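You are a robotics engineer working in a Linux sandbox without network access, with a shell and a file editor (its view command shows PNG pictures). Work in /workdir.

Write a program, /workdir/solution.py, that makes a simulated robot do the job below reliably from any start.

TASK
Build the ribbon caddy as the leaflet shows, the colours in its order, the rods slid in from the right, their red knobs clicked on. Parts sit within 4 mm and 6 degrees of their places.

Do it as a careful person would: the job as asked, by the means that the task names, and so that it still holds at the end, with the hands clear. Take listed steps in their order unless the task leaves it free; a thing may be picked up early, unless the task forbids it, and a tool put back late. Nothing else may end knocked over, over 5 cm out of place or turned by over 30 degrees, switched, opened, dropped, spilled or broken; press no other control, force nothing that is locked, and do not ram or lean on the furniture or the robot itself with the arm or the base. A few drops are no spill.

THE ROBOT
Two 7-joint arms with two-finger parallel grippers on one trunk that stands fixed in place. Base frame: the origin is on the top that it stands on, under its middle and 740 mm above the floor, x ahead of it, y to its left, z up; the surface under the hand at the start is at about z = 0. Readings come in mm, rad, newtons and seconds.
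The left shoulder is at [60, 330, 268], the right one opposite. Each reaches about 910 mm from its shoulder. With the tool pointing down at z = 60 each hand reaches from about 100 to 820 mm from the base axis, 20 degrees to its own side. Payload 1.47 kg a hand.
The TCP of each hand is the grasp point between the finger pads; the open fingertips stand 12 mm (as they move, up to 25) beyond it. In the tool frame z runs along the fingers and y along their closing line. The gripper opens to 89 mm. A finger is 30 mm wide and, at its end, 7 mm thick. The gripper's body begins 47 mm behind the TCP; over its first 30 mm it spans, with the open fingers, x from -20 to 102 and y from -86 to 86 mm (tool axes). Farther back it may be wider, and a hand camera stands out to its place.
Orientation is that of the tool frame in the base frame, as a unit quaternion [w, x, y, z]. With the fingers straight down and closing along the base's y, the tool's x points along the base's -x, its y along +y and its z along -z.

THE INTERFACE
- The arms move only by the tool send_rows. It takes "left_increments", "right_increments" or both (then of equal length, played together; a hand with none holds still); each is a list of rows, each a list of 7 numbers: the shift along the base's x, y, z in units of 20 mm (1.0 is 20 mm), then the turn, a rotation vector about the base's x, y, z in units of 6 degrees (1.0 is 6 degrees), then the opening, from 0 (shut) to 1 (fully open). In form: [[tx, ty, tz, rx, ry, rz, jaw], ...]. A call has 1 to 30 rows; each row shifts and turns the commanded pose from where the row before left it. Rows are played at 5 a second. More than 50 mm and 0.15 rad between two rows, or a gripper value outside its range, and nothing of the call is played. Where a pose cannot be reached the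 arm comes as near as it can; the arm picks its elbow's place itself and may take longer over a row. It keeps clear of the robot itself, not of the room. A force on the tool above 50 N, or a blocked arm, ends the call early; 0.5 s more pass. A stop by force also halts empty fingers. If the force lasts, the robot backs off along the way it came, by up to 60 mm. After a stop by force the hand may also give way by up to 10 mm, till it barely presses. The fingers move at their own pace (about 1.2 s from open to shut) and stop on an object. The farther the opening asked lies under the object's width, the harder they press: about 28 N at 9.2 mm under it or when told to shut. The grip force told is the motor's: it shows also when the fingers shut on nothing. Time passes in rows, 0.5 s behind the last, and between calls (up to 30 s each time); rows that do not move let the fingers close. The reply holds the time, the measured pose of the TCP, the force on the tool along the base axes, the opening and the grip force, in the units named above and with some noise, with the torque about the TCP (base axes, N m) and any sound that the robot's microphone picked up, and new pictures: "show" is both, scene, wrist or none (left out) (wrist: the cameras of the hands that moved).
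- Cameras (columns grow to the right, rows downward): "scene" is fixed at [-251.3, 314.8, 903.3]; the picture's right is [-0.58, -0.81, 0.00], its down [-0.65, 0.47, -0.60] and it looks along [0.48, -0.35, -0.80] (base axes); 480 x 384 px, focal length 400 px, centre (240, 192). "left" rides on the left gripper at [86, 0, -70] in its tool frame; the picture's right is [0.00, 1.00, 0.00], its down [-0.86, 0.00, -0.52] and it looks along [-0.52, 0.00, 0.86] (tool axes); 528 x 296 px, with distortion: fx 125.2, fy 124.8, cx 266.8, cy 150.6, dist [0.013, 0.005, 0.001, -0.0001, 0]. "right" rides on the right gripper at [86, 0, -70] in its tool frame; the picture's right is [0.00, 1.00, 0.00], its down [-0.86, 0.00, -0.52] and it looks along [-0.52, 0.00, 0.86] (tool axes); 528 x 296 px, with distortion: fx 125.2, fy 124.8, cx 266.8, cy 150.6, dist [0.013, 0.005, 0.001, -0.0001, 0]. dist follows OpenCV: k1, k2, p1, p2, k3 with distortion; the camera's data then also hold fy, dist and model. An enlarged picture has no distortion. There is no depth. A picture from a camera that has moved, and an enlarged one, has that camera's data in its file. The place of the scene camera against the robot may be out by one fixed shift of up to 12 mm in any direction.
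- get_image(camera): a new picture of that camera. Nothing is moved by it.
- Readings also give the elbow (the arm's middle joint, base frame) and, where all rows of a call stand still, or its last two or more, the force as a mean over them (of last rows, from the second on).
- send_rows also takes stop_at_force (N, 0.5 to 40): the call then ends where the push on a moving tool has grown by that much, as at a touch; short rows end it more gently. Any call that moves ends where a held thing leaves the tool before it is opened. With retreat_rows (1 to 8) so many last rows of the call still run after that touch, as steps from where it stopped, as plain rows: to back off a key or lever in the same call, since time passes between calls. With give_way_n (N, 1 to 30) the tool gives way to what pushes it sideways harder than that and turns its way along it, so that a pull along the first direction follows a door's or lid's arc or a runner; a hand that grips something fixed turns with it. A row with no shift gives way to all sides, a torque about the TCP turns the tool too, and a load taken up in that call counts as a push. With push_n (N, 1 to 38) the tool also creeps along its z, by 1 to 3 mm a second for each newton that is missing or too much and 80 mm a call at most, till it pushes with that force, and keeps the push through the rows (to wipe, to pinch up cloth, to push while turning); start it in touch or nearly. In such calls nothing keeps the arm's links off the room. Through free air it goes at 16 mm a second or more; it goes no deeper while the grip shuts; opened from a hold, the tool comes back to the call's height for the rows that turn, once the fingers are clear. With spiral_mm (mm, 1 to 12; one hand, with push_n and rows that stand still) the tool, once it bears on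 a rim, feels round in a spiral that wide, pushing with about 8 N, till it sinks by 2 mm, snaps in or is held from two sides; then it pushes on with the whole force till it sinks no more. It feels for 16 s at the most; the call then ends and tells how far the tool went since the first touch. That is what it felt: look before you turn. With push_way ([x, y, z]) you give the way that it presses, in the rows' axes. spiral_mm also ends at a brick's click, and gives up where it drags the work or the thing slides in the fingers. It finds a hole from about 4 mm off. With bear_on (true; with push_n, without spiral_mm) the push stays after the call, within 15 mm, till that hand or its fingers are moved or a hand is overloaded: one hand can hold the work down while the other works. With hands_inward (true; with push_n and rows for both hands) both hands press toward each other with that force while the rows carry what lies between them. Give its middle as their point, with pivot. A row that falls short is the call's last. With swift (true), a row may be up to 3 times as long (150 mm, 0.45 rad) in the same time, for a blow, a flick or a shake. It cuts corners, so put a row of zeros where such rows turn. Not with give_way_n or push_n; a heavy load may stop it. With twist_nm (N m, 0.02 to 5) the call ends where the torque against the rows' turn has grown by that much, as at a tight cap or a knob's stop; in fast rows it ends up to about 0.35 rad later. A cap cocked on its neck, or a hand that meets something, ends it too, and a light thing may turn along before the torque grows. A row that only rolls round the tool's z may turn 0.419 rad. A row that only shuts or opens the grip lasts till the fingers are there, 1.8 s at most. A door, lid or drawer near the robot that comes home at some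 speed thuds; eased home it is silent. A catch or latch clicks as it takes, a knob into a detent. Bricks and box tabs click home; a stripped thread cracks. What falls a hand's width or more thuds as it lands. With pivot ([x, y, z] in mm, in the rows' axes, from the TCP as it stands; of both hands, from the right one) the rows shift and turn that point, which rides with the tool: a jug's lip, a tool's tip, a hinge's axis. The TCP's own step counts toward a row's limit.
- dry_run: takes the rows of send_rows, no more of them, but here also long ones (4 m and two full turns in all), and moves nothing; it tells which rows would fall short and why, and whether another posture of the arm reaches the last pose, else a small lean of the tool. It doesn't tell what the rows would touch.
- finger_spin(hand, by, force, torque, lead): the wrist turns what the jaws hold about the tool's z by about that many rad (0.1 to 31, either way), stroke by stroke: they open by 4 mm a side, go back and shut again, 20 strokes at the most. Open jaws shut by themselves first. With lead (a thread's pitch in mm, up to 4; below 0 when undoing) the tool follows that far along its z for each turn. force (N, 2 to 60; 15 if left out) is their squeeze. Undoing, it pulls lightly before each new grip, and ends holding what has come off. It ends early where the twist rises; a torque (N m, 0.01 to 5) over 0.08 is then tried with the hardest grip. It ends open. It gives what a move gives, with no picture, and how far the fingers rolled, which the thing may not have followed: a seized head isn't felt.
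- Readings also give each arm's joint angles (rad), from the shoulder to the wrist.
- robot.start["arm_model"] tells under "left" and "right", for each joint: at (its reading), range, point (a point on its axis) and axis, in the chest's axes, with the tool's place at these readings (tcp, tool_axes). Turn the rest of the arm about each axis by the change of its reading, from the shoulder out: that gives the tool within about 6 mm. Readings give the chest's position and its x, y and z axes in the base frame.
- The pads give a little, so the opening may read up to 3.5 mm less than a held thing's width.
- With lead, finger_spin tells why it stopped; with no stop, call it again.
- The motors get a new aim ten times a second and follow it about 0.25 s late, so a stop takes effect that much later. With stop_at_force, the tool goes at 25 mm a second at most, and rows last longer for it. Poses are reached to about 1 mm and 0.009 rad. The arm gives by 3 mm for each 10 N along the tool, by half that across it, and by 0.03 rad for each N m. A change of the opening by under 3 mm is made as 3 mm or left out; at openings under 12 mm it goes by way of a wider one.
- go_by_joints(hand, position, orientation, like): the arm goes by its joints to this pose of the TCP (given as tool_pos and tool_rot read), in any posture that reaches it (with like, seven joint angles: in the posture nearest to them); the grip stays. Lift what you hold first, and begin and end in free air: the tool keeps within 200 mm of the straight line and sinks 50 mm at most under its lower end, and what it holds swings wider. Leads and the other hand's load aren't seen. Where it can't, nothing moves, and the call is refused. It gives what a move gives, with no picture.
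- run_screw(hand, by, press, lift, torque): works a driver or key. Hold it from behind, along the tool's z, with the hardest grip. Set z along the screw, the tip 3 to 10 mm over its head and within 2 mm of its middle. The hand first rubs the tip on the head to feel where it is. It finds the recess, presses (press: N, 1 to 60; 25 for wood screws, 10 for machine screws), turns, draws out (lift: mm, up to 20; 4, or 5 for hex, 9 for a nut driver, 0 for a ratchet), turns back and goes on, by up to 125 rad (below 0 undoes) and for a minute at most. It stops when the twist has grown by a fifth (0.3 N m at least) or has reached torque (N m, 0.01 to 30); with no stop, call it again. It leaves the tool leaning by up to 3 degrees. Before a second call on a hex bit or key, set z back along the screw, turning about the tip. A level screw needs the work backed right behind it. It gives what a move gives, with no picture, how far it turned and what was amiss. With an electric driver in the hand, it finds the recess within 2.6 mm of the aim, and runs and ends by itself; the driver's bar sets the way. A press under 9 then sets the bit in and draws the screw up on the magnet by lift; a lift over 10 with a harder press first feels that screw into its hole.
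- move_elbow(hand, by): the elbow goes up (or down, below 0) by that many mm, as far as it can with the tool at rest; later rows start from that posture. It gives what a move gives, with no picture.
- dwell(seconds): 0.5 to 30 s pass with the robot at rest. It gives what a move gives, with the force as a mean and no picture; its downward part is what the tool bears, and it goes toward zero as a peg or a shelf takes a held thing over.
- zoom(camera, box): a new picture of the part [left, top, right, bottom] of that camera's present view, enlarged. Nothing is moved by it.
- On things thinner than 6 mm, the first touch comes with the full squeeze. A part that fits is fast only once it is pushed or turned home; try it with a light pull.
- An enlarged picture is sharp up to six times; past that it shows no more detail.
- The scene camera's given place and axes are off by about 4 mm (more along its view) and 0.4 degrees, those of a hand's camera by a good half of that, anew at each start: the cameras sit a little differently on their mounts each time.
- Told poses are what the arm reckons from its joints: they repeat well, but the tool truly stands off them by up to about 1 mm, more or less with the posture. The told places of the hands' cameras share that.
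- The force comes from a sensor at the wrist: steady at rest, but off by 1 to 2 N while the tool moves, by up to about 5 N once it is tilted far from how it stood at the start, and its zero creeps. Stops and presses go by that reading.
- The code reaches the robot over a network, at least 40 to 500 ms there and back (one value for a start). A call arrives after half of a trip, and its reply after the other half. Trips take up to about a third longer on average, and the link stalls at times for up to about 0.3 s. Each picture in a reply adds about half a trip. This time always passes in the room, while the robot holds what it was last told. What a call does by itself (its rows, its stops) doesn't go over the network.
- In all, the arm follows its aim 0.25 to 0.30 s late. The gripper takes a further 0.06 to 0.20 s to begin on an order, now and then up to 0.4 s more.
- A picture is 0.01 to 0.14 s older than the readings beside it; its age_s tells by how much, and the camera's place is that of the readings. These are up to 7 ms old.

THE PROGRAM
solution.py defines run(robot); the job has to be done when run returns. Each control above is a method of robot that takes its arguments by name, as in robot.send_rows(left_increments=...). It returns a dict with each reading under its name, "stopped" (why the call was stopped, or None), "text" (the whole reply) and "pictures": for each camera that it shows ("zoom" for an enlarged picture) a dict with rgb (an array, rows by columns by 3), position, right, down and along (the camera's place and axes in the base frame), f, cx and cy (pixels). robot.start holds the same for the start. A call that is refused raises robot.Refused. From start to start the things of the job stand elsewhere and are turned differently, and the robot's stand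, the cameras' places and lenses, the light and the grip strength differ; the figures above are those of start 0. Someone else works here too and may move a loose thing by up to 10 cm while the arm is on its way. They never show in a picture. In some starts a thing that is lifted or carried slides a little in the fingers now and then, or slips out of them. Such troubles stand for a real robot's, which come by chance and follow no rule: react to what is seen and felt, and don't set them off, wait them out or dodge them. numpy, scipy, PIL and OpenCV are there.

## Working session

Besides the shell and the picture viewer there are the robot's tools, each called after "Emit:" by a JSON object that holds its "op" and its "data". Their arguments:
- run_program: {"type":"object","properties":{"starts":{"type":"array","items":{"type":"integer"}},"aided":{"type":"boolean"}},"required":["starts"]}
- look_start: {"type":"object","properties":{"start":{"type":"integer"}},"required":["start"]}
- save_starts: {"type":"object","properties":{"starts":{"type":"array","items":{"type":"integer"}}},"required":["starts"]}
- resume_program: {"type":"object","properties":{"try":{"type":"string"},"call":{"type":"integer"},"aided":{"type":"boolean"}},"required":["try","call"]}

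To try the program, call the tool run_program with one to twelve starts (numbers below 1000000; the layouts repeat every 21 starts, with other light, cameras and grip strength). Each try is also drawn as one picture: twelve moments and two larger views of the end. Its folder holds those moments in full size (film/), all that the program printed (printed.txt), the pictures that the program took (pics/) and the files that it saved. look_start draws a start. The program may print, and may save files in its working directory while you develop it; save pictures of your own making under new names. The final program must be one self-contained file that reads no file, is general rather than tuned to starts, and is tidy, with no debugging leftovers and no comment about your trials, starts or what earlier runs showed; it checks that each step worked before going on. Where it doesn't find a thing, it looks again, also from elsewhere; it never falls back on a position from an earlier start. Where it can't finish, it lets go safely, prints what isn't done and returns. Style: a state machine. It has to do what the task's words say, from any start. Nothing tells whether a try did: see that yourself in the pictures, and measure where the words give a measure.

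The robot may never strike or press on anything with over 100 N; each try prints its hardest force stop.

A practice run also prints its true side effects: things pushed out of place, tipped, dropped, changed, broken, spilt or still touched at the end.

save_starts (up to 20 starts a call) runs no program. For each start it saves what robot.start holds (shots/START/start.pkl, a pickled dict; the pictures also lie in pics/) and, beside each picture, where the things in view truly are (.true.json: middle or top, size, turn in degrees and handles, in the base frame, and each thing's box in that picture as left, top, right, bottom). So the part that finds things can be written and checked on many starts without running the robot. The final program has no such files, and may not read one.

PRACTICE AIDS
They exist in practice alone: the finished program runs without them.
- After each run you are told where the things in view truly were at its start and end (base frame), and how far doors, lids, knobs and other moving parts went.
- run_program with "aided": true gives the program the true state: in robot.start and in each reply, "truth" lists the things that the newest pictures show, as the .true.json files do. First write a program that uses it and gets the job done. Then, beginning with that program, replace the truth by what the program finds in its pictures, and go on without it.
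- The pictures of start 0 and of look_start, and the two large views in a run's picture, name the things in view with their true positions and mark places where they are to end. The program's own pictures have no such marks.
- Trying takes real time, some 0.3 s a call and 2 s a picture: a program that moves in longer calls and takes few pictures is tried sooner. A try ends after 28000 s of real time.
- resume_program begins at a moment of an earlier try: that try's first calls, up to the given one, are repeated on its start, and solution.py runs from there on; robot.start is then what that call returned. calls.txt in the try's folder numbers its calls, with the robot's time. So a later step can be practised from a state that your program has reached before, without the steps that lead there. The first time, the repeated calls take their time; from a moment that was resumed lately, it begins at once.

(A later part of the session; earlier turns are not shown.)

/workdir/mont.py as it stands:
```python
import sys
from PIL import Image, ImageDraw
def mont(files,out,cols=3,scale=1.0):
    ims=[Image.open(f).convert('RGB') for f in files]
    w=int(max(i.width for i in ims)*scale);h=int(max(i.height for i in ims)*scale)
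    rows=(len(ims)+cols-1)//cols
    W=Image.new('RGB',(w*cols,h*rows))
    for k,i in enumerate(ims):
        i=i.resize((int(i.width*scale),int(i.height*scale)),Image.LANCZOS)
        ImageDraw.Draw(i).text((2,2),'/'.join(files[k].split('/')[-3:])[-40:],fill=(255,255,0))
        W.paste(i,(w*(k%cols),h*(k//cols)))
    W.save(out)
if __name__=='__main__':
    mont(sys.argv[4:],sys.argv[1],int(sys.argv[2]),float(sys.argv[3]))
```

Emit:
{"op": "run_program", "data": {"starts": [21,43,48,49,51,53,39,40], "aided": true}}

```text
start 21: the program ran to its end; ended at 1002 s after 623 calls; force stops 0; side effects: none; picture: runs/033_start21/film.png
truly, at the start (base frame, mm): caddy base middle [270.0, -113.0, 20.0], turned -90.0 degrees; end panel middle [278.0, -393.0, 40.0], turned -28.0 degrees; slotted bar middle [420.0, 160.0, 12.0], turned -90.0 degrees; end panel middle [255.0, -435.0, 40.0], turned -28.0 degrees; slotted bar middle [455.0, -25.0, 12.0], turned 89.0 degrees; satin ribbon reel middle [317.0, 146.0, 31.0], turned 152.0 degrees; satin ribbon reel middle [118.0, 88.0, 31.0], turned -174.0 degrees; satin ribbon reel middle [275.0, 69.0, 31.0], turned 152.0 degrees; satin ribbon reel middle [108.0, 175.0, 31.0], turned -174.0 degrees; satin ribbon reel middle [359.0, 223.0, 31.0], turned 152.0 degrees; satin ribbon reel middle [123.0, 44.0, 31.0], turned -174.0 degrees; satin ribbon reel middle [296.0, 107.0, 31.0], turned 152.0 degrees; satin ribbon reel middle [113.0, 131.0, 31.0], turned -174.0 degrees; satin ribbon reel middle [338.0, 185.0, 31.0], turned 152.0 degrees; satin ribbon reel middle [128.0, 0.0, 31.0], turned -174.0 degrees; reel rod middle [402.0, -438.0, 17.0], turned -177.0 degrees
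truly, at the end (base frame, mm): caddy base middle [316.0, -140.0, 20.0], turned -90.0 degrees; end panel middle [316.0, -31.0, 46.0], turned 0.0 degrees; slotted bar middle [420.0, 160.0, 12.0], turned -90.0 degrees; end panel middle [317.0, -249.0, 46.0], turned 0.0 degrees; slotted bar middle [455.0, -25.0, 12.0], turned 89.0 degrees; satin ribbon reel middle [317.0, 146.0, 31.0], turned -29.0 degrees; satin ribbon reel middle [120.0, 88.0, 31.0], turned -174.0 degrees; satin ribbon reel middle [275.0, 69.0, 31.0], turned 151.0 degrees; satin ribbon reel middle [111.0, 175.0, 31.0], turned -174.0 degrees; satin ribbon reel middle [279.0, -345.0, 11.0], turned 83.0 degrees; satin ribbon reel middle [355.0, -63.0, 51.0], turned 0.0 degrees; satin ribbon reel middle [355.0, -101.0, 51.0], turned 0.0 degrees; satin ribbon reel middle [355.0, -139.0, 51.0], turned -180.0 degrees; satin ribbon reel middle [278.0, -190.0, 51.0], turned -96.0 degrees; satin ribbon reel middle [130.0, 0.0, 31.0], turned -174.0 degrees; reel rod middle [402.0, -438.0, 17.0], turned -177.0 degrees
ALIGN: the white reel met something on the way to its seat
FIND_PARTS: the teal reel was not found
FIND_PARTS: the teal reel was not found
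FIND_PARTS: the teal reel was not found
FIND_PARTS: the teal reel was not found
FIND_PARTS: the teal reel was not found
FIND_PARTS: the teal reel was not found
FIND_PARTS: the teal reel was not found
FIND_PARTS: the teal reel was not found
FIND_PARTS: the teal reel was not found
FIND_PARTS: the teal reel was not found
FIND_PARTS: the teal reel was not found
Not done: white reel, black reel, red reel, orange reel, yellow reel, green reel, teal reel, back rod, front rod, back knob, front knob, back bar, front bar.

start 43: the program ran to its end; ended at 1352 s after 697 calls; force stops 0; side effects: none; picture: runs/033_start43/film.png
truly, at the start (base frame, mm): caddy base middle [213.0, 31.0, 20.0], turned -2.0 degrees; end panel middle [192.0, -198.0, 40.0], turned 28.0 degrees; slotted bar middle [386.0, 345.0, 12.0], turned 78.0 degrees; end panel middle [215.0, -240.0, 40.0], turned 28.0 degrees; slotted bar middle [465.0, 261.0, 12.0], turned 80.0 degrees; satin ribbon reel middle [303.0, 312.0, 31.0], turned 177.0 degrees; satin ribbon reel middle [169.0, 259.0, 31.0], turned 174.0 degrees; satin ribbon reel middle [298.0, 224.0, 31.0], turned 177.0 degrees; satin ribbon reel middle [178.0, 347.0, 31.0], turned 174.0 degrees; satin ribbon reel middle [308.0, 400.0, 31.0], turned 177.0 degrees; satin ribbon reel middle [164.0, 215.0, 31.0], turned 174.0 degrees; satin ribbon reel middle [301.0, 268.0, 31.0], turned 177.0 degrees; satin ribbon reel middle [174.0, 303.0, 31.0], turned 174.0 degrees; satin ribbon reel middle [305.0, 356.0, 31.0], turned 177.0 degrees; satin ribbon reel middle [160.0, 172.0, 31.0], turned 174.0 degrees; reel rod middle [392.0, -334.0, 17.0], turned 175.0 degrees
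truly, at the end (base frame, mm): caddy base middle [315.0, 20.0, 20.0], turned -90.0 degrees; end panel middle [314.0, 130.0, 46.0], turned 180.0 degrees; slotted bar middle [234.0, 20.0, 40.0], turned 90.0 degrees; end panel middle [314.0, -88.0, 46.0], turned 0.0 degrees; slotted bar middle [394.0, 20.0, 40.0], turned 90.0 degrees; satin ribbon reel middle [276.0, 97.0, 51.0], turned 0.0 degrees; satin ribbon reel middle [275.0, 59.0, 51.0], turned 0.0 degrees; satin ribbon reel middle [276.0, 21.0, 51.0], turned 180.0 degrees; satin ribbon reel middle [275.0, -18.0, 51.0], turned 0.0 degrees; satin ribbon reel middle [275.0, -56.0, 51.0], turned 180.0 degrees; satin ribbon reel middle [354.0, 96.0, 51.0], turned 0.0 degrees; satin ribbon reel middle [354.0, 59.0, 51.0], turned 0.0 degrees; satin ribbon reel middle [353.0, 21.0, 51.0], turned 0.0 degrees; satin ribbon reel middle [353.0, -19.0, 51.0], turned 0.0 degrees; satin ribbon reel middle [353.0, -57.0, 51.0], turned 0.0 degrees; reel rod middle [353.0, 17.0, 52.0], turned 180.0 degrees
The ribbon caddy is built.

start 48: the program ran to its end; ended at 1671 s after 965 calls; force stops 0; side effects: none; picture: runs/033_start48/film.png
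truly, at the start (base frame, mm): caddy base middle [173.0, -55.0, 20.0], turned -93.0 degrees; end panel middle [288.0, -284.0, 40.0], turned -19.0 degrees; slotted bar middle [372.0, -11.0, 12.0], turned -90.0 degrees; end panel middle [272.0, -330.0, 40.0], turned -19.0 degrees; slotted bar middle [280.0, 441.0, 12.0], turned 170.0 degrees; satin ribbon reel middle [339.0, 245.0, 31.0], turned 179.0 degrees; satin ribbon reel middle [202.0, 238.0, 31.0], turned 160.0 degrees; satin ribbon reel middle [338.0, 157.0, 31.0], turned 179.0 degrees; satin ribbon reel middle [232.0, 321.0, 31.0], turned 160.0 degrees; satin ribbon reel middle [340.0, 333.0, 31.0], turned 179.0 degrees; satin ribbon reel middle [186.0, 197.0, 31.0], turned 160.0 degrees; satin ribbon reel middle [339.0, 201.0, 31.0], turned 179.0 degrees; satin ribbon reel middle [217.0, 279.0, 31.0], turned 160.0 degrees; satin ribbon reel middle [340.0, 289.0, 31.0], turned 179.0 degrees; satin ribbon reel middle [171.0, 155.0, 31.0], turned 160.0 degrees; reel rod middle [415.0, -248.0, 17.0], turned -178.0 degrees
truly, at the end (base frame, mm): caddy base middle [226.0, -48.0, 20.0], turned -81.0 degrees; end panel middle [210.0, 59.0, 46.0], turned 9.0 degrees; slotted bar middle [305.0, -37.0, 40.0], turned -81.0 degrees; end panel middle [242.0, -156.0, 46.0], turned 9.0 degrees; slotted bar middle [147.0, -61.0, 40.0], turned 99.0 degrees; satin ribbon reel middle [176.0, 20.0, 51.0], turned -171.0 degrees; satin ribbon reel middle [182.0, -16.0, 51.0], turned 9.0 degrees; satin ribbon reel middle [187.0, -54.0, 51.0], turned -171.0 degrees; satin ribbon reel middle [193.0, -92.0, 51.0], turned -171.0 degrees; satin ribbon reel middle [199.0, -129.0, 51.0], turned 9.0 degrees; satin ribbon reel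 middle [253.0, 32.0, 51.0], turned 9.0 degrees; satin ribbon reel middle [258.0, -4.0, 51.0], turned 9.0 degrees; satin ribbon reel middle [264.0, -43.0, 51.0], turned 9.0 degrees; satin ribbon reel middle [270.0, -81.0, 51.0], turned 9.0 degrees; satin ribbon reel middle [276.0, -119.0, 51.0], turned 9.0 degrees; reel rod middle [265.0, -45.0, 52.0], turned 9.0 degrees
ALIGN: the blue reel has slid in the fingers
ALIGN: the pink reel has slid in the fingers
APPROACH: the black reel is not where it had been seen
ALIGN: the orange reel has slid in the fingers
SLIDE_ROD: the rod stopped 241 mm short
SLIDE_ROD: the rod stopped 241 mm short
SLIDE_ROD: the rod stopped 244 mm short
CHOOSE: there is no place to put the rod
SLIDE_ROD: the rod stopped 241 mm short
SLIDE_ROD: the rod stopped 243 mm short
CHOOSE: there is no place to put the rod
SLIDE_ROD: the rod stopped 244 mm short
APPROACH: the knob is not where it had been seen
The ribbon caddy is built.

start 49: the program ran to its end; ended at 1527 s after 797 calls; force stops 1, the hardest at 50 N; side effects: none; picture: runs/033_start49/film.png
truly, at the start (base frame, mm): caddy base middle [282.0, -161.0, 20.0], turned -82.0 degrees; end panel middle [274.0, -352.0, 40.0], turned -8.0 degrees; slotted bar middle [417.0, 171.0, 12.0], turned -87.0 degrees; end panel middle [267.0, -400.0, 40.0], turned -8.0 degrees; slotted bar middle [477.0, 159.0, 12.0], turned -90.0 degrees; satin ribbon reel middle [289.0, 184.0, 31.0], turned -168.0 degrees; satin ribbon reel middle [133.0, 165.0, 31.0], turned -142.0 degrees; satin ribbon reel middle [308.0, 98.0, 31.0], turned -168.0 degrees; satin ribbon reel middle [79.0, 235.0, 31.0], turned -142.0 degrees; satin ribbon reel middle [271.0, 270.0, 31.0],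 turned -168.0 degrees; satin ribbon reel middle [161.0, 131.0, 31.0], turned -142.0 degrees; satin ribbon reel middle [299.0, 141.0, 31.0], turned -168.0 degrees; satin ribbon reel middle [106.0, 200.0, 31.0], turned -142.0 degrees; satin ribbon reel middle [280.0, 227.0, 31.0], turned -168.0 degrees; satin ribbon reel middle [188.0, 96.0, 31.0], turned -142.0 degrees; reel rod middle [426.0, -370.0, 17.0], turned 180.0 degrees
truly, at the end (base frame, mm): caddy base middle [276.0, -102.0, 20.0], turned -81.0 degrees; end panel middle [259.0, 5.0, 46.0], turned 9.0 degrees; slotted bar middle [354.0, -90.0, 40.0], turned -81.0 degrees; end panel middle [292.0, -210.0, 46.0], turned 9.0 degrees; slotted bar middle [197.0, -114.0, 40.0], turned -81.0 degrees; satin ribbon reel middle [226.0, -32.0, 51.0], turned 9.0 degrees; satin ribbon reel middle [232.0, -70.0, 51.0], turned -171.0 degrees; satin ribbon reel middle [238.0, -108.0, 51.0], turned 178.0 degrees; satin ribbon reel middle [243.0, -146.0, 51.0], turned 9.0 degrees; satin ribbon reel middle [249.0, -184.0, 51.0], turned 9.0 degrees; satin ribbon reel middle [303.0, -21.0, 51.0], turned -171.0 degrees; satin ribbon reel middle [308.0, -58.0, 51.0], turned 9.0 degrees; satin ribbon reel middle [314.0, -95.0, 51.0], turned -171.0 degrees; satin ribbon reel middle [320.0, -135.0, 51.0], turned 9.0 degrees; satin ribbon reel middle [326.0, -172.0, 51.0], turned 9.0 degrees; reel rod middle [315.0, -100.0, 52.0], turned -171.0 degrees
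GRASP: the base slipped out of the fingers
CARRY: stopped (left hand): the force on the tool passed its limit at 50 N (the readings are from after the stop); the commanded pose is now the measured one
The ribbon caddy is built.

start 51: the program ran to its end; ended at 1426 s after 782 calls; force stops 0; side effects: none; picture: runs/033_start51/film.png
truly, at the start (base frame, mm): caddy base middle [293.0, -97.0, 20.0], turned -174.0 degrees; end panel middle [295.0, -317.0, 40.0], turned 0.0 degrees; slotted bar middle [420.0, 160.0, 12.0], turned -90.0 degrees; end panel middle [296.0, -365.0, 40.0], turned 0.0 degrees; slotted bar middle [465.0, 265.0, 12.0], turned -87.0 degrees; satin ribbon reel middle [359.0, 181.0, 31.0], turned -177.0 degrees; satin ribbon reel middle [212.0, 175.0, 31.0], turned 166.0 degrees; satin ribbon reel middle [363.0, 93.0, 31.0], turned -177.0 degrees; satin ribbon reel middle [234.0, 260.0, 31.0], turned 166.0 degrees; satin ribbon reel middle [354.0, 269.0, 31.0], turned -177.0 degrees; satin ribbon reel middle [201.0, 132.0, 31.0], turned 166.0 degrees; satin ribbon reel middle [361.0, 137.0, 31.0], turned -177.0 degrees; satin ribbon reel middle [223.0, 217.0, 31.0], turned 166.0 degrees; satin ribbon reel middle [356.0, 225.0, 31.0], turned -177.0 degrees; satin ribbon reel middle [190.0, 90.0, 31.0], turned 166.0 degrees; reel rod middle [422.0, -394.0, 17.0], turned -179.0 degrees
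truly, at the end (base frame, mm): caddy base middle [283.0, -109.0, 20.0], turned -90.0 degrees; end panel middle [284.0, 1.0, 46.0], turned 0.0 degrees; slotted bar middle [364.0, -108.0, 40.0], turned -90.0 degrees; end panel middle [283.0, -217.0, 46.0], turned 0.0 degrees; slotted bar middle [204.0, -108.0, 40.0], turned -90.0 degrees; satin ribbon reel middle [244.0, -33.0, 51.0], turned 0.0 degrees; satin ribbon reel middle [244.0, -70.0, 51.0], turned 0.0 degrees; satin ribbon reel middle [244.0, -108.0, 51.0], turned 0.0 degrees; satin ribbon reel middle [244.0, -147.0, 51.0], turned 0.0 degrees; satin ribbon reel middle [244.0, -186.0, 51.0], turned 0.0 degrees; satin ribbon reel middle [323.0, -33.0, 51.0], turned 0.0 degrees; satin ribbon reel middle [322.0, -70.0, 51.0], turned 0.0 degrees; satin ribbon reel middle [322.0, -108.0, 51.0], turned 0.0 degrees; satin ribbon reel middle [322.0, -147.0, 51.0], turned 180.0 degrees; satin ribbon reel middle [322.0, -184.0, 51.0], turned 180.0 degrees; reel rod middle [323.0, -112.0, 52.0], turned 180.0 degrees
The ribbon caddy is built.

start 53: the program ran to its end; ended at 1635 s after 882 calls; force stops 0; side effects: none; picture: runs/033_start53/film.png
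truly, at the start (base frame, mm): caddy base middle [228.0, 65.0, 20.0], turned -88.0 degrees; end panel middle [236.0, -161.0, 40.0], turned 2.0 degrees; slotted bar middle [423.0, 388.0, 12.0], turned 96.0 degrees; end panel middle [238.0, -209.0, 40.0], turned 2.0 degrees; slotted bar middle [480.0, 372.0, 12.0], turned -95.0 degrees; satin ribbon reel middle [320.0, 370.0, 31.0], turned 180.0 degrees; satin ribbon reel middle [238.0, 329.0, 31.0], turned -178.0 degrees; satin ribbon reel middle [320.0, 282.0, 31.0], turned 180.0 degrees; satin ribbon reel middle [234.0, 417.0, 31.0], turned -178.0 degrees; satin ribbon reel middle [320.0, 458.0, 31.0], turned 180.0 degrees; satin ribbon reel middle [239.0, 285.0, 31.0], turned -178.0 degrees; satin ribbon reel middle [320.0, 326.0, 31.0], turned 180.0 degrees; satin ribbon reel middle [236.0, 373.0, 31.0], turned -178.0 degrees; satin ribbon reel middle [320.0, 414.0, 31.0], turned 180.0 degrees; satin ribbon reel middle [241.0, 241.0, 31.0], turned -178.0 degrees; reel rod middle [365.0, -89.0, 17.0], turned -178.0 degrees
truly, at the end (base frame, mm): caddy base middle [225.0, 11.0, 20.0], turned -89.0 degrees; end panel middle [224.0, 119.0, 46.0], turned 1.0 degrees; slotted bar middle [305.0, 12.0, 40.0], turned 91.0 degrees; end panel middle [226.0, -99.0, 46.0], turned 1.0 degrees; slotted bar middle [145.0, 9.0, 40.0], turned -89.0 degrees; satin ribbon reel middle [185.0, 87.0, 51.0], turned 1.0 degrees; satin ribbon reel middle [186.0, 48.0, 51.0], turned 1.0 degrees; satin ribbon reel middle [186.0, 10.0, 51.0], turned 1.0 degrees; satin ribbon reel middle [187.0, -29.0, 51.0], turned 1.0 degrees; satin ribbon reel middle [187.0, -67.0, 51.0], turned -179.0 degrees; satin ribbon reel middle [263.0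, 87.0, 51.0], turned 1.0 degrees; satin ribbon reel middle [264.0, 50.0, 51.0], turned 1.0 degrees; satin ribbon reel middle [264.0, 12.0, 51.0], turned 1.0 degrees; satin ribbon reel middle [265.0, -28.0, 51.0], turned -179.0 degrees; satin ribbon reel middle [265.0, -65.0, 51.0], turned -179.0 degrees; reel rod middle [264.0, 8.0, 52.0], turned 1.0 degrees
GRASP: the teal reel slipped out of the fingers
GRASP: the teal reel was not gripped
SLIDE_ROD: the rod stopped 241 mm short
The ribbon caddy is built.

start 39: the program ran to its end; ended at 1297 s after 685 calls; force stops 0; side effects: none; picture: runs/033_start39/film.png
truly, at the start (base frame, mm): caddy base middle [256.0, 175.0, 20.0], turned 177.0 degrees; end panel middle [149.0, -54.0, 40.0], turned 15.0 degrees; slotted bar middle [390.0, 589.0, 12.0], turned -88.0 degrees; end panel middle [161.0, -101.0, 40.0], turned 15.0 degrees; slotted bar middle [475.0, 512.0, 12.0], turned -87.0 degrees; satin ribbon reel middle [299.0, 463.0, 31.0], turned 174.0 degrees; satin ribbon reel middle [174.0, 419.0, 31.0], turned -166.0 degrees; satin ribbon reel middle [290.0, 375.0, 31.0], turned 174.0 degrees; satin ribbon reel middle [153.0, 505.0, 31.0], turned -166.0 degrees; satin ribbon reel middle [309.0, 550.0, 31.0], turned 174.0 degrees; satin ribbon reel middle [185.0, 377.0, 31.0], turned -166.0 degrees; satin ribbon reel middle [294.0, 419.0, 31.0], turned 174.0 degrees; satin ribbon reel middle [163.0, 462.0, 31.0], turned -166.0 degrees; satin ribbon reel middle [304.0, 507.0, 31.0], turned 174.0 degrees; satin ribbon reel middle [195.0, 334.0, 31.0], turned -166.0 degrees; reel rod middle [420.0, -76.0, 17.0], turned 179.0 degrees
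truly, at the end (base frame, mm): caddy base middle [275.0, 141.0, 20.0], turned -90.0 degrees; end panel middle [275.0, 250.0, 46.0], turned 0.0 degrees; slotted bar middle [195.0, 141.0, 40.0], turned 90.0 degrees; end panel middle [275.0, 32.0, 46.0], turned 0.0 degrees; slotted bar middle [355.0, 142.0, 40.0], turned -90.0 degrees; satin ribbon reel middle [236.0, 216.0, 51.0], turned -180.0 degrees; satin ribbon reel middle [235.0, 180.0, 51.0], turned 0.0 degrees; satin ribbon reel middle [235.0, 142.0, 51.0], turned 3.0 degrees; satin ribbon reel middle [236.0, 103.0, 51.0], turned 0.0 degrees; satin ribbon reel middle [236.0, 65.0, 51.0], turned 0.0 degrees; satin ribbon reel middle [313.0, 217.0, 51.0], turned 0.0 degrees; satin ribbon reel middle [314.0, 180.0, 51.0], turned 0.0 degrees; satin ribbon reel middle [314.0, 141.0, 51.0], turned 0.0 degrees; satin ribbon reel middle [314.0, 103.0, 51.0], turned 0.0 degrees; satin ribbon reel middle [314.0, 65.0, 51.0], turned 0.0 degrees; reel rod middle [314.0, 138.0, 52.0], turned -180.0 degrees
The ribbon caddy is built.

start 40: the program ran to its end; ended at 1664 s after 783 calls; force stops 0; side effects: none; picture: runs/033_start40/film.png
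truly, at the start (base frame, mm): caddy base middle [222.0, -124.0, 20.0], turned -159.0 degrees; end panel middle [234.0, -360.0, 40.0], turned 10.0 degrees; slotted bar middle [496.0, 351.0, 12.0], turned 166.0 degrees; end panel middle [243.0, -407.0, 40.0], turned 10.0 degrees; slotted bar middle [475.0, 136.0, 12.0], turned 89.0 degrees; satin ribbon reel middle [385.0, 166.0, 31.0], turned 172.0 degrees; satin ribbon reel middle [119.0, 153.0, 31.0], turned -154.0 degrees; satin ribbon reel middle [373.0, 79.0, 31.0], turned 172.0 degrees; satin ribbon reel middle [80.0, 232.0, 31.0], turned -154.0 degrees; satin ribbon reel middle [397.0, 253.0, 31.0], turned 172.0 degrees; satin ribbon reel middle [379.0, 122.0, 31.0], turned 172.0 degrees; satin ribbon reel middle [99.0, 192.0, 31.0], turned -154.0 degrees; satin ribbon reel middle [391.0, 209.0, 31.0], turned 172.0 degrees; reel rod middle [405.0, -434.0, 17.0], turned -170.0 degrees; reel rod middle [460.0, -424.0, 17.0], turned -170.0 degrees; end knob middle [151.0, -478.0, 11.0], turned -57.0 degrees
truly, at the end (base frame, mm): caddy base middle [336.0, -119.0, 20.0], turned -90.0 degrees; end panel middle [335.0, -10.0, 46.0], turned 0.0 degrees; slotted bar middle [255.0, -120.0, 40.0], turned 90.0 degrees; end panel middle [336.0, -228.0, 46.0], turned -180.0 degrees; slotted bar middle [416.0, -119.0, 40.0], turned 90.0 degrees; satin ribbon reel middle [297.0, -43.0, 51.0], turned 0.0 degrees; satin ribbon reel middle [297.0, -80.0, 51.0], turned 0.0 degrees; satin ribbon reel middle [297.0, -118.0, 51.0], turned 180.0 degrees; satin ribbon reel middle [297.0, -158.0, 51.0], turned -3.0 degrees; satin ribbon reel middle [297.0, -196.0, 51.0], turned 180.0 degrees; satin ribbon reel middle [375.0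, -43.0, 51.0], turned 0.0 degrees; satin ribbon reel middle [375.0, -81.0, 51.0], turned 0.0 degrees; satin ribbon reel middle [375.0, -120.0, 51.0], turned 180.0 degrees; satin ribbon reel middle [375.0, -157.0, 51.0], turned 180.0 degrees; satin ribbon reel middle [375.0, -196.0, 51.0], turned 0.0 degrees; reel rod middle [375.0, -122.0, 52.0], turned -180.0 degrees
The ribbon caddy is built.
```

```bash
cd /workdir; for s in 21; do echo == $s; grep -v REFUSED runs/033_start$s/log.txt | grep -n -B40 -A25 '!! ALIGN' | cut -c1-260; done
```

```text
== 21
94-[185 343s] GRASP
95-   feel right 8 N short 0.5 off [-0.13  0.02 -0.53  0.16 -0.04 -0.04] F [ 0.5  0.6 -0.1] w 64.4
96-[189 352s] CARRY
97-[190 354s] ALIGN
98-   confirm base 0.99 fill 0.93 [-0.55 -0.25 -0.19 -0.   -0.   -0.  ] d 27
99-   feel right 6 N short -0.2 off [0.58 0.34 0.24 0.18 0.27 0.3 ] F [ 0.5  0.6 -0.1] w 53.5
100-   measure base 0.99 [ 0.29  0.37  0.19 -0.   -0.03 -0.02] part 1.00 fill 0.97 [ 0.02  0.    0.01 -0.    0.03  0.04] rel [-39.09  39.19  88.66] d [28, 29]
101-[194 357s] LOWER
102-   feel right 5 N short 4.3 off [ 0.8   0.12 -4.26 -0.39  0.15  0.1 ] F [-0.2  0.8  0.5] w 53.5
103-[201 370s] VERIFY
104-   measure base 0.98 [ 0.32 -0.22 -0.13 -0.01  0.04 -0.05] part 0.95 fill 0.99 [-0.13 -0.17  0.12 -0.01  0.34  0.39] rel [-38.51  39.01  51.23] d [30, 31]
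105-   truth satin ribbon reel [0.39 1.04 0.27] -40.0 90
106-[203 370s] CHOOSE
107-  PLAN pink reel [113. 130.  31.] -> pink reel [ 355. -140.   51.] right grip 0 slant 15/0 [ 1.53  0.29  0.    2.29 -0.49  0.57  0.26] [ 0.57 -0.06  0.    2.67 -0.    0.53 -1.  ]
108-[203 370s] APPROACH
109-   confirm pink reel 0.19 fill 0.99 [-0.94 -0.44  0.01  0.   -0.   -0.66] d 32
110-   confirm pink reel 0.95 fill 0.99 [0.05 0.23 0.01 0.   0.   0.03] d 33
111-[208 377s] GRASP
112-   feel right 8 N short 0.3 off [ 0.1  -0.23 -0.34  0.04 -0.18 -0.03] F [ 0.4  0.5 -0.4] w 63.7
113-[212 390s] CARRY
114-[213 393s] ALIGN
115-   confirm base 0.98 fill 0.92 [-0.35  0.17  0.04  0.    0.    0.07] d 34
116-   feel right 6 N short -1.1 off [-0.09  0.62  1.14  0.09 -0.02 -0.08] F [ 0.3  0.7 -0.3] w 53.5
117-   measure base 1.00 [ 0.14 -0.06  0.1  -0.03 -0.02 -0.04] part 1.00 fill 1.00 [ 0.04 -0.07  0.04 -0.    0.01 -0.05] rel [-0.6  39.89 90.28] d [35, 36]
118-[217 396s] LOWER
119-   feel right 5 N short 4.9 off [ 0.05  0.29 -4.88  0.14 -0.1   0.01] F [0.  0.5 0.5] w 53.5
120-[224 408s] VERIFY
121-   measure base 0.98 [-0.08 -0.12 -0.1   0.01 -0.01  0.02] part 0.92 fill 0.99 [-0.02 -0.07  0.42 -0.08  0.03  0.03] rel [ 0.08 39.06 51.51] d [37, 38]
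122-   truth satin ribbon reel [ 0.32 -0.31  0.22] -180.0 90
123-[226 408s] CHOOSE
124-  PLAN white reel [339. 184.  31.] -> white reel [ 355. -178.   51.] right grip 0 slant 0/0 [ 1.07  0.62  0.    1.74  0.    0.78 -0.01] [ 0.48 -0.12  0.    2.74 -0.    0.52 -1.09]
125-[226 408s] APPROACH
126-   confirm white reel 0.46 fill 0.27 [-22.34  -0.46   0.05  -0.    -0.     1.12] d 39
127-   confirm white reel 0.84 fill 0.74 [ 0.89 -0.01 -0.05  0.   -0.   -3.9 ] d 40
128-[231 415s] GRASP
129-   feel right 8 N short -0.7 off [-0.16  0.28  0.67  0.21 -0.14 -0.03] F [0.2 0.6 0. ] w 64.4
130-[235 424s] CARRY
131-[236 426s] ALIGN
132-   confirm base 0.90 fill 0.76 [ 0.84  0.24 -0.16 -0.   -0.   -0.06] d 41
133-   feel right 6 N short 15.3 off [  0.73  -0.61 -15.31   0.03  -0.21  -0.28] F [ 0.3  0.7 -0.3] w 54.1
134:  !! ALIGN the white reel met something on the way to its seat
135-[238 429s] RECOVER
136-[239 431s] SURVEY
137-[275 468s] FIND_PARTS
138-   find teal reel 12 0.01 [494. 110.  31.] s0 | 0.01 [ 123. -312.   31.] s0
139-   find teal reel 12 0.00 [ 120. -306.   27.] s1 | 0.00 [492. 130.  27.] s1
140-  !! FIND_PARTS the teal reel was not found
141-   cpu 9
142-[275 468s] RECOVER
143-[275 468s] SURVEY
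144-[309 518s] FIND_PARTS
145-   find teal reel 10 0.05 [ 135. -325.   31.] s0 | 0.04 [ 482. -134.   31.] s0
146-   find teal reel 10 0.04 [ 136. -325.   27.] s1 | 0.02 [ 488. -129.   27.] s1
147-  !! FIND_PARTS the teal reel was not found
148-   cpu 9
149-[309 518s] RECOVER
150-[309 518s] SURVEY
151-[340 565s] FIND_PARTS
152-   find teal reel 10 0.04 [ 436. -221.   31.] s0 | 0.04 [ 495. -197.   31.] s0
153-   find teal reel 10 0.05 [ 436. -219.   27.] s1 | 0.04 [ 196. -333.   27.] s1
154-  !! FIND_PARTS the teal reel was not found
155-   cpu 8
156-[340 565s] RECOVER
157-[340 565s] SURVEY
158-[377 616s] FIND_PARTS
159-   find teal reel 12 0.04 [ 134. -324.   31.] s0 | 0.03 [482.  65.  31.] s0
```

View /workdir/runs/033_start21/film.png

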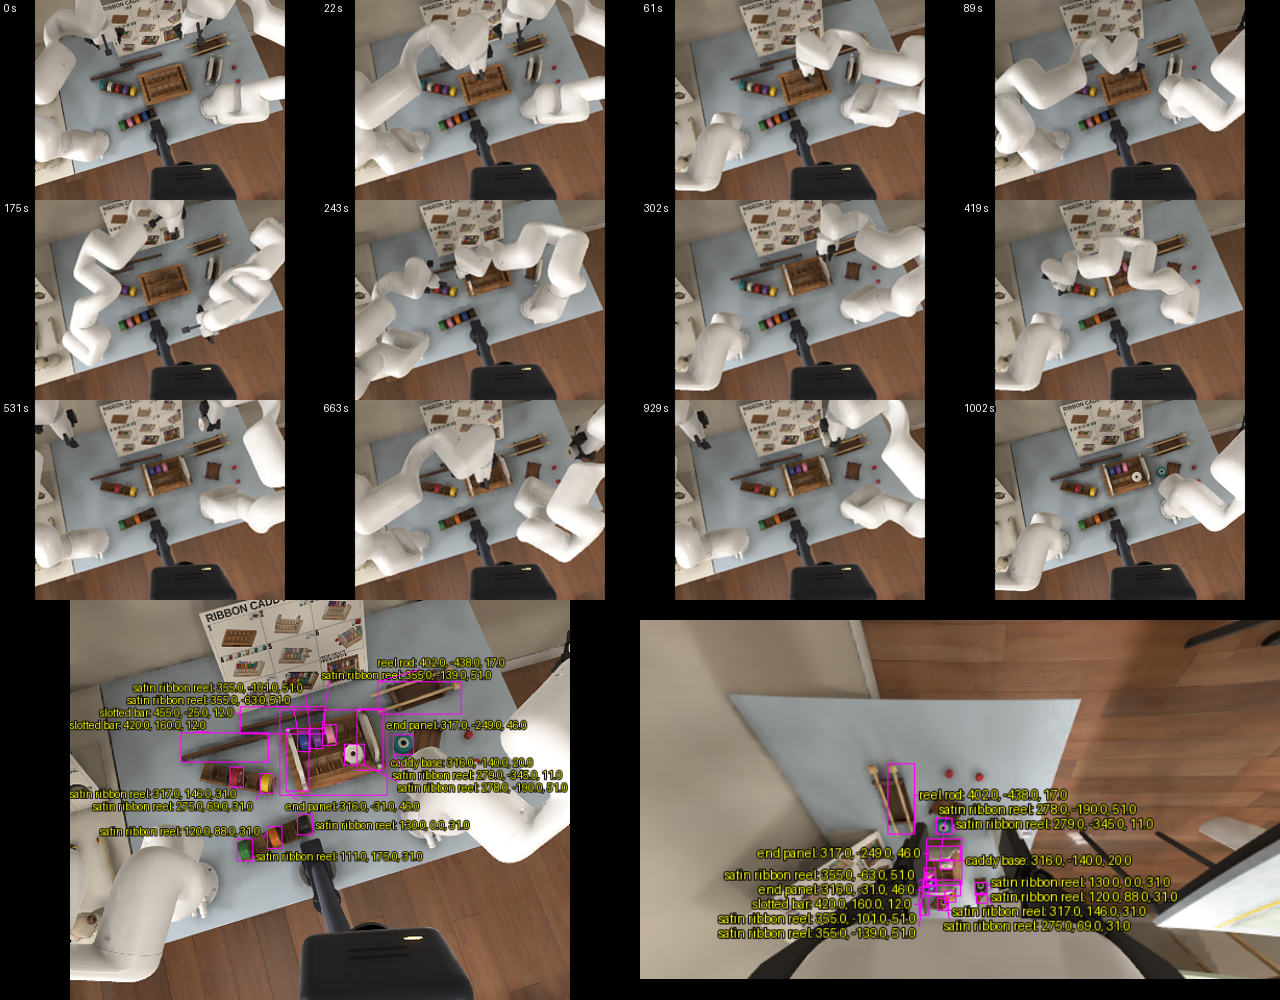

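```bash
cd /workdir && python3 mont.py /tmp/m.png 2 0.75 runs/033_start21/d032.jpg runs/033_start21/d033.jpg runs/033_start21/d039.jpg runs/033_start21/d040.jpg; grep -h 'confirm.*reel' runs/033_*/log.txt | awk '{print $2,$4,$6,$7,$8,$9,$10}' | awk '$2<0.8' | head -70
```

```text
purple 0.24 0.99 [-0.48 -1.39 -0. 0.
pink 0.19 0.99 [-0.94 -0.44 0.01 0.
white 0.46 0.27 [-22.34 -0.46 0.05 -0.
purple 0.14 0.99 [ 0.13 -0.43 0.08
pink 0.21 0.98 [-0.1 0.32 0.09 -0.
white 0.39 0.87 [-0.07 -0.48 0.11 0.
red 0.19 0.99 [ 0.64 -0.63 0.11
red 0.49 0.98 [-0.11 0.11 0.23 0.
orange 0.20 0.97 [ 0.26 -0.26 0.11
orange 0.60 0.97 [ 0.09 -0.15 0.27
yellow 0.70 1.00 [-0.31 0.2 0.15 0.
green 0.16 0.99 [-0.84 -1.59 0.07 0.
green 0.39 0.97 [-0.18 -0.27 0.16 0.
teal 0.14 0.97 [ 0.23 -0.51 0.08
teal 0.67 0.99 [ 0.24 0.1 0.17
blue 0.15 0.99 [ 0.93 -0.17 0.07
purple 0.61 0.99 [-2.54 0.2 0.07 0.
white 0.44 0.99 [-0.82 0.29 0.08 0.
black 0.73 0.93 [-0.6 -5.99 0.08 0.
black 0.53 0.89 [ 0.24 0.2 0.16
red 0.30 0.98 [ 0.32 -0.04 0.12
orange 0.43 0.95 [-1.12 -7.39 0.06 0.
orange 0.26 0.95 [-0.4 0.06 0.1 0.
yellow 0.29 0.98 [ 0.37 0.13 0.09
green 0.08 0.94 [-1.43 -8.53 0.11 -0.
green 0.05 0.92 [-0. 0.18 0.17 -0.
teal 0.59 0.99 [ 1.47 -0.36 0.04
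teal 0.28 0.98 [ 0.22 -0.03 0.13
blue 0.33 0.94 [ 2.01 0.65 0.04
purple 0.14 0.98 [-0.79 -0.77 0.06 0.
white 0.26 0.83 [-0.17 -0.37 0.08 -0.
black 0.03 0.92 [ 0.67 -1. 0.02
black 0.69 0.90 [ 0.23 -0.39 0.07
red 0.25 0.98 [ 0.54 0.09 0.07
red 0.34 0.96 [ 0.12 0.3 0.1
yellow 0.28 0.99 [-0.23 0.05 0.11 -0.
teal 0.29 0.99 [ 0.3 0.59 0.08
teal 0.30 0.98 [-0.29 -0.32 0.11 0.
blue 0.36 0.95 [ 1.52 -1.05 0.1
purple 0.31 0.98 [ 1.56 0.35 0.1
pink 0.23 0.99 [-0.37 2.6 0.14 0.
white 0.34 0.95 [-1.97 0.54 0.11 0.
black 0.00 0.02 [ 4.08 -3.98 -0.01
black 0.26 0.90 [ 0.57 -0.86 0.11
black 0.38 0.94 [ 0.31 0.49 0.22
orange 0.21 0.93 [ 1.72 -0.6 0.12
orange 0.23 0.92 [-0.05 0.32 0.2 -0.
yellow 0.30 0.99 [ 0.02 0.25 0.15
green 0.30 0.99 [-1.66 1.11 0.11 -0.
green 0.70 0.99 [-0.63 0.34 0.14 -0.
teal 0.25 0.98 [-1.9 0.28 0.1 0.
teal 0.56 0.97 [-0.09 -0.17 0.17 0.
white 0.29 0.94 [-0.65 -0.7 0.07 -0.
black 0.21 0.95 [-1.09 5.47 0.09 0.
black 0.37 0.95 [-0.08 -0.16 0.15 -0.
red 0.19 0.98 [-1.07 1.05 0.08 -0.
red 0.25 0.98 [-0.38 0.08 0.15 0.
orange 0.67 0.99 [-0.08 0.36 0.17 0.
yellow 0.25 0.98 [ 0.29 0.17 0.16
teal 0.64 0.99 [ 0.27 0.08 0.18
blue 0.27 0.98 [ 0.67 0.05 0.06
purple 0.18 0.98 [-0.16 -0.13 0.06 0.
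white 0.18 0.98 [-0.47 -0.26 0.08 -0.
black 0.24 0.92 [ 0.87 -0.4 0.06
black 0.50 0.95 [ 0.25 -0.41 0.13
red 0.25 0.99 [-0.38 -0.11 0.05 0.
red 0.29 0.99 [ 0.23 -0.11 0.12
orange 0.19 0.94 [ 0.56 -2.84 0.06
orange 0.20 0.98 [ 0.33 0.08 0.13
yellow 0.33 0.97 [-0.08 -0.11 0.11 0.
```

View /tmp/m.png

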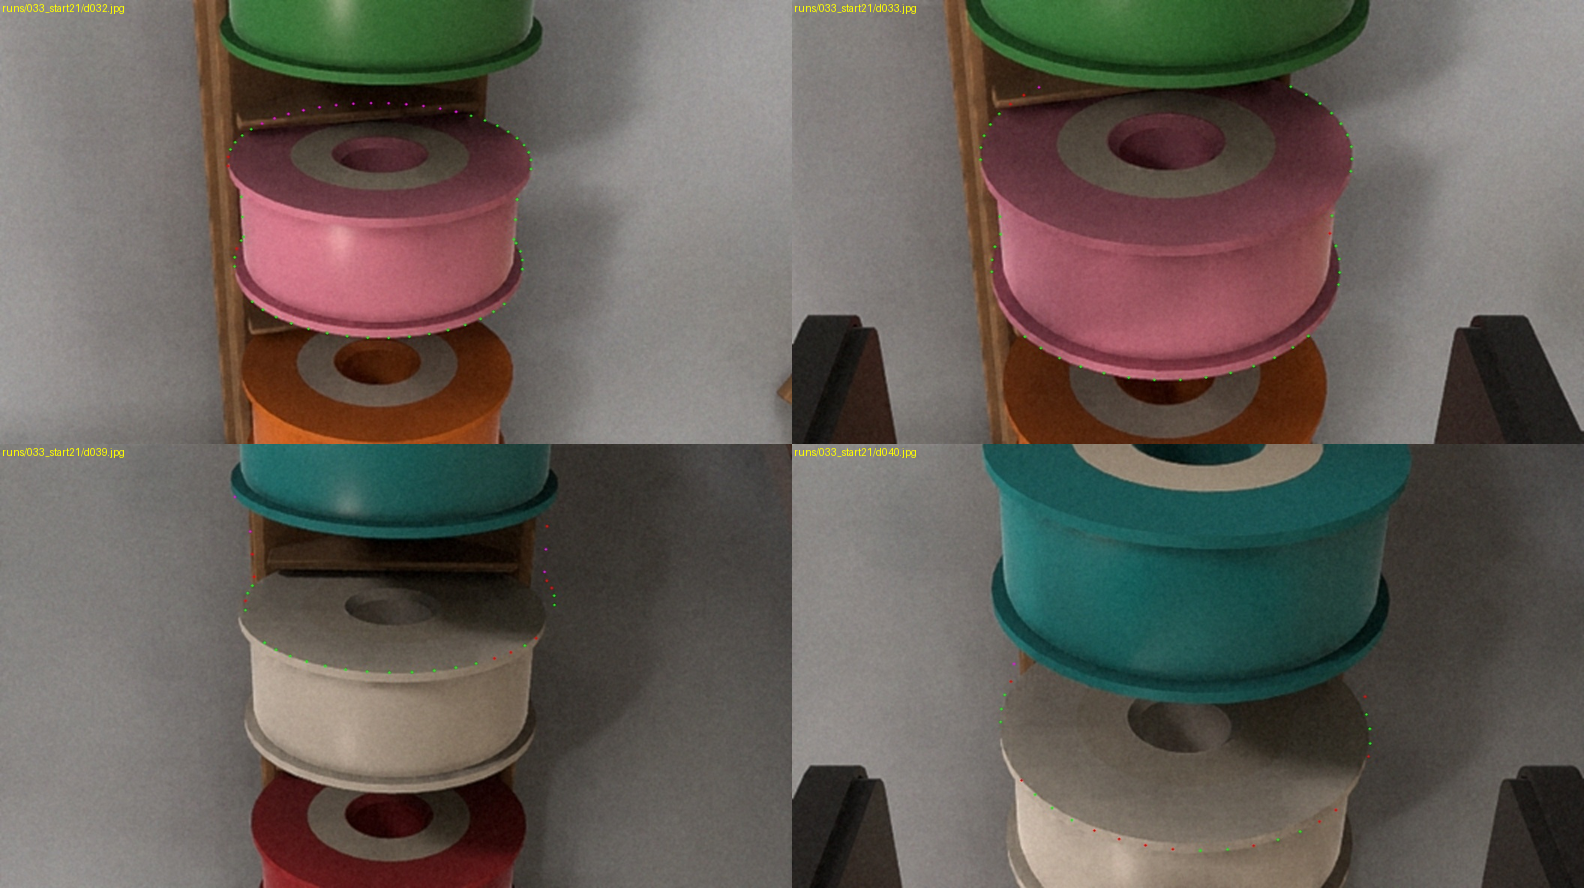

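```bash
cd /workdir && sed -n 60,153p src/30_shapes.py; grep -v REFUSED runs/033_start49/log.txt | grep -n -B14 -A12 '!! ' | cut -c1-260
```

```text
        near = np.linalg.norm(np.cross(unit(rays), self.middle - eye), axis=1) < self.radius
        for planes in self.planes if near.any() else ():
            slope = rays[near] @ planes[:, :3].T + 1e-12
            cross = -(planes[:, :3] @ eye + planes[:, 3]) / slope
            enter, leave = np.where(slope < 0, cross, 0).max(1), np.where(slope > 0, cross, np.inf).min(1)
            share[near] = np.minimum(share[near], np.where(enter < leave, enter, np.inf))
        return share

    def holds(self, points):
        """Which points lie inside the shape."""
        return np.any([(points @ planes[:, :3].T + planes[:, 3] <= 0).all(-1) for planes in self.planes], axis=0)

    def gaps(self, points):
        """How far each point is at least from the nearest solid, below zero inside one."""
        beyond = np.maximum(self.boxes[:, 0] - points[:, None], points[:, None] - self.boxes[:, 1])
        from_boxes = np.linalg.norm(np.maximum(beyond, 0), axis=2) + np.minimum(beyond.max(2), 0)
        from_faces = np.transpose([(points @ planes[:, :3].T + planes[:, 3]).max(1) for planes in self.planes])
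        return np.maximum(from_boxes, from_faces).min(1)


@functools.cache
def gripper_shape(width):
    """What the gripper hides from a camera, a little enlarged, in the tool frame."""
    tip, inner = fingertip(width), width / 2 - 1.5
    solids = [np.vstack([block((-24, 33), (-54, 54), (-46,)), block((-45, 45), (-54, 54), (-290,))])]
    for side in (-1, 1):
        solids += [block((-18, 18), (side * inner, side * (inner + 10)), (tip + 1.5, tip - 42)),
                   block((-13, 13), (side * inner, side * (inner + 17)), (tip - 7, tip - 42)),
                   np.vstack([block((-18, 18), (side * inner, side * (inner + 20)), (tip - 39,)),
                              block((-18, 18), (side * 5, side * (58 + 0.37 * width)), (tip - 70,))])]
    return Shape(solids + [block((74, 114), (-18, 18), (-105, -82))], 500)


def panel_solids():
    arch = ((68.2, 31), (62, 54), (50, 64), (18, 68))
    tab = ((72, 0), (74, 2), (74.4, 30.2), (73, 31.7))
    ear = ((85.6, 20), (85.6, 30.2), (87, 31.7), (94, 31.7), (94, 20))
    solids = [plate([(side * y, z) for y, z in half for side in (-1, 1)], 6) for half in (arch, tab)]
    for side in (-1, 1):
        solids += [block((-6, 6), (side * 70, side * 94), (12.3, 24)), plate([(side * y, z) for y, z in ear], 6)]
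    return solids


# Each part is drawn as it sits in the caddy: x to the right, y to the back, z up.
ROW = 39.0
BASE = Shape([block((-133, 133), (-95, 95), (4, 24))]
             + [block((-93, 93), (row - half, row + half), (23, top))
                for row in (-ROW, ROW) for half, top in ((27, 34), (21, 40))], 6)
PANEL = Shape(panel_solids(), 3)
REEL = Shape([lathe([(-11, 27), (-9, 27)], 48), lathe([(-10, 25), (10, 25)], 48), lathe([(9, 27), (11, 27)], 48)],
             hub=18)
ROD = Shape([lathe([(-245, 3), (-238, 5), (1, 5)], 24), lathe([(0, 12), (15, 12), (20, 9)], 24)], 3, most=24)
KNOB = Shape([lathe([(0, 12), (-16, 12), (-22, 8)])], 2)
BAR = Shape([block((-128, 128), (-5, 5), (8, 24))]
            + [block(xs, (-5, 5), (0, 9)) for xs in ((-128, -115.7), (-102.3, 102.3), (115.7, 128))], 1.5, most=20)

# What else stands on the table. A holder is drawn about the part that lies in it.
TRAY = Shape([block((-22, 22), (-27, 27), (-31, -17.5)), block((-22, 22), (-21, 21), (-31, -11.5))], 50)
PANEL_RACK = Shape([block((-24, 24), (-54, 54), (-6, 12))], 50)
ROD_RACK = Shape([block((-196, -26), (-28, 28), (-17, 6))], 50)
LEAFLET = Shape([block((25 * step - 5, 230), (-235, 235), (0, 45 * step + 45)) for step in range(6)], 500)
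COLUMN = Shape([lathe([(0, 66), (16, 66)], 16), lathe([(0, 54), (320, 54)], 16)], 500)
POST = Shape([lathe([(0, 56), (125, 60)], 16)], 500)
BEYOND_TABLE = Shape([block((-300, 900), (-400, 400), (0, 300))], 500)
WALL = Shape([block((0, 300), (-1200, 1200), (0, 1200))], 5000)


class Thing:
    """Something of known shape and colour, with the pose where it is believed to be."""

    carrier = None  # what it is so closely fitted into that its outline tells where that is

    def __init__(self, name, shape, colour=None, pose=None):
        self.name, self.shape, self.pose = name, shape, pose
        self.colour = self.edge_colour = colour

    def corners(self):
        return apply(self.pose, block(*zip(self.shape.low, self.shape.high)))

    def middle(self):
        return apply(self.pose, self.shape.middle)

    def lowest(self):
        return apply(self.pose, self.shape.corners)[:, 2].min()

    def hit(self, eye, points):
        back = inverse(self.pose)
        return self.shape.hit(apply(back, eye), apply(back, points))

    def gap(self, balls):
        """The least room between these balls and the thing."""
        return float((self.shape.gaps(apply(inverse(self.pose), balls[:, :3])) - balls[:, 3]).min())


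21-   find knob 14 0.89 [ 428. -544.   11.] s0 | 0.89 [ 344. -502.   11.] s0
22-   find knob 14 0.89 [ 344. -502.   11.] s0
23-   find black reel 14 1.18 [187.  96.  31.] s0 | 0.60 [ 277. -382.   31.] s0
24-   cpu 44
25-[74 102s] CHOOSE
26-[74 102s] CHOOSE_SITE
27-   cpu 97
28-  PLAN base [ 282. -161.   23.] -> spot [ 285. -110.    0.] right grip 3 slant 0/0 [ 0.59 -0.13  0.    2.8  -0.    0.47 -1.13] [ 0.69 -0.04  0.    2.7  -0.    0.48 -0.88]
29-[82 148s] APPROACH
30-   confirm base 1.00 fill 0.99 [-0.12  0.18  0.05  0.   -0.    0.  ] d 1
31-   confirm base 0.22 fill 0.85 [-0.01  3.04 -0.03  0.   -0.    0.44] d 2
32-[91 194s] GRASP
33-   feel right 8 N short -0.2 off [ 0.02 -0.49  0.23 -0.22 -0.26 -0.04] F [0.2 0.1 0.4] w 61.9
34-   TEXT 95 send_rows stopped in row 5 (right hand): the held thing left the tool; the commanded pose is now the measured one []
35:  !! GRASP the base slipped out of the fingers
36-[95 203s] RECOVER
37-[97 207s] SURVEY
38-   find base 14 0.99 [ 276. -104.   22.] s0
39-[142 262s] FIND_PARTS
40-[142 262s] CHOOSE
41-[142 262s] CHOOSE_SITE
42-   cpu 78
43-[148 276s] CHOOSE
44-  PLAN end panel [ 274. -352.   41.] -> left panel [259.   4.  12.] right grip 2 slant 15/15 [-0.11 -0.36  0.    2.88  0.01  0.88  0.02] [0.94 0.13 0.   2.35 0.24 0.86 0.61]
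45-[148 276s] APPROACH
46-   confirm end panel 1.00 fill 1.00 [-0.13 -0.87  0.02 -0.    0.    0.  ] d 3
47-   confirm end panel 1.00 fill 1.00 [0.11 0.34 0.07 0.   0.   0.03] d 4
--
209-   feel left 5 N short 3.5 off [ 0.25  0.28 -3.45 -0.15  0.18 -0.02] F [-0.2  0.6  0.7] w 53.5
210-[400 722s] VERIFY
211-   measure base 0.94 [-0.34  0.08 -0.24  0.04  0.05  0.01] part 0.97 fill 1.00 [ 0.54 -0.03  0.51  0.02 -0.    0.2 ] rel [  0.84 -39.07  51.78] d [71, 72]
212-   truth satin ribbon reel [ 0.25 -1.13 -0.69] 11.0 90
213-[402 722s] CHOOSE
214-   cpu 15
215-  PLAN green reel [ 78. 234.  31.] -> green reel [ 244. -147.   52.] left grip 12 slant 45/0 [ 2.09 -0.19  0.    2.91 -0.28  1.18 -0.16] [ 1.2   0.33  0.    2.06 -0.    0.76  1.36]
216-[402 722s] APPROACH
217-   confirm green reel 1.00 fill 0.95 [ 0.37 -6.72 -0.04  0.   -0.   -0.35] d 73
218-   confirm green reel 0.87 fill 0.94 [ 0.03 -0.8   0.17  0.    0.    0.11] d 74
219-[412 760s] GRASP
220-   feel left 8 N short 0.2 off [ 0.11  0.67 -0.24  0.1   0.1   0.06] F [-0.6  0.2  0.7] w 29.7
221-[416 769s] CARRY
222-   TEXT 421 go_by_joints stopped (left hand): the force on the tool passed its limit at 50 N (the readings are from after the stop); the commanded pose is now the measured one ['the right upper arm leant on something, up to 41 N', 'stops so far: 1, the har
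223:  !! CARRY stopped (left hand): the force on the tool passed its limit at 50 N (the readings are from after the stop); the commanded pose is now the measured one
224-   cpu 6
225-[421 783s] RECOVER
226-[421 783s] CHOOSE
227-[421 783s] CARRY
228-   TEXT 422 go_by_joints  ['the right upper arm leant on something, up to 24 N', 'stops so far: 1, the hardest at 50 N']
229-   TEXT 423 go_by_joints  ['stops so far: 1, the hardest at 50 N']
230-[423 786s] ALIGN
231-   confirm base 0.96 fill 0.92 [ 0.26 -0.2   0.79 -0.    0.    0.  ] d 75
232-   TEXT 425 send_rows  ['stops so far: 1, the hardest at 50 N']
233-   feel left 6 N short 0.6 off [ 0.48 -0.3  -0.55 -0.01  0.02 -0.04] F [ 0.1  0.3 -0.2] w 22.1
234-   measure base 0.95 [0.33 0.21 0.05 0.06 0.08 0.02] part 0.71 fill 0.86 [ 0.02 -0.12 -0.13  0.    0.05 -0.  ] rel [ 37.58 -37.05  87.32] d [76, 77]
235-[427 789s] LOWER
```

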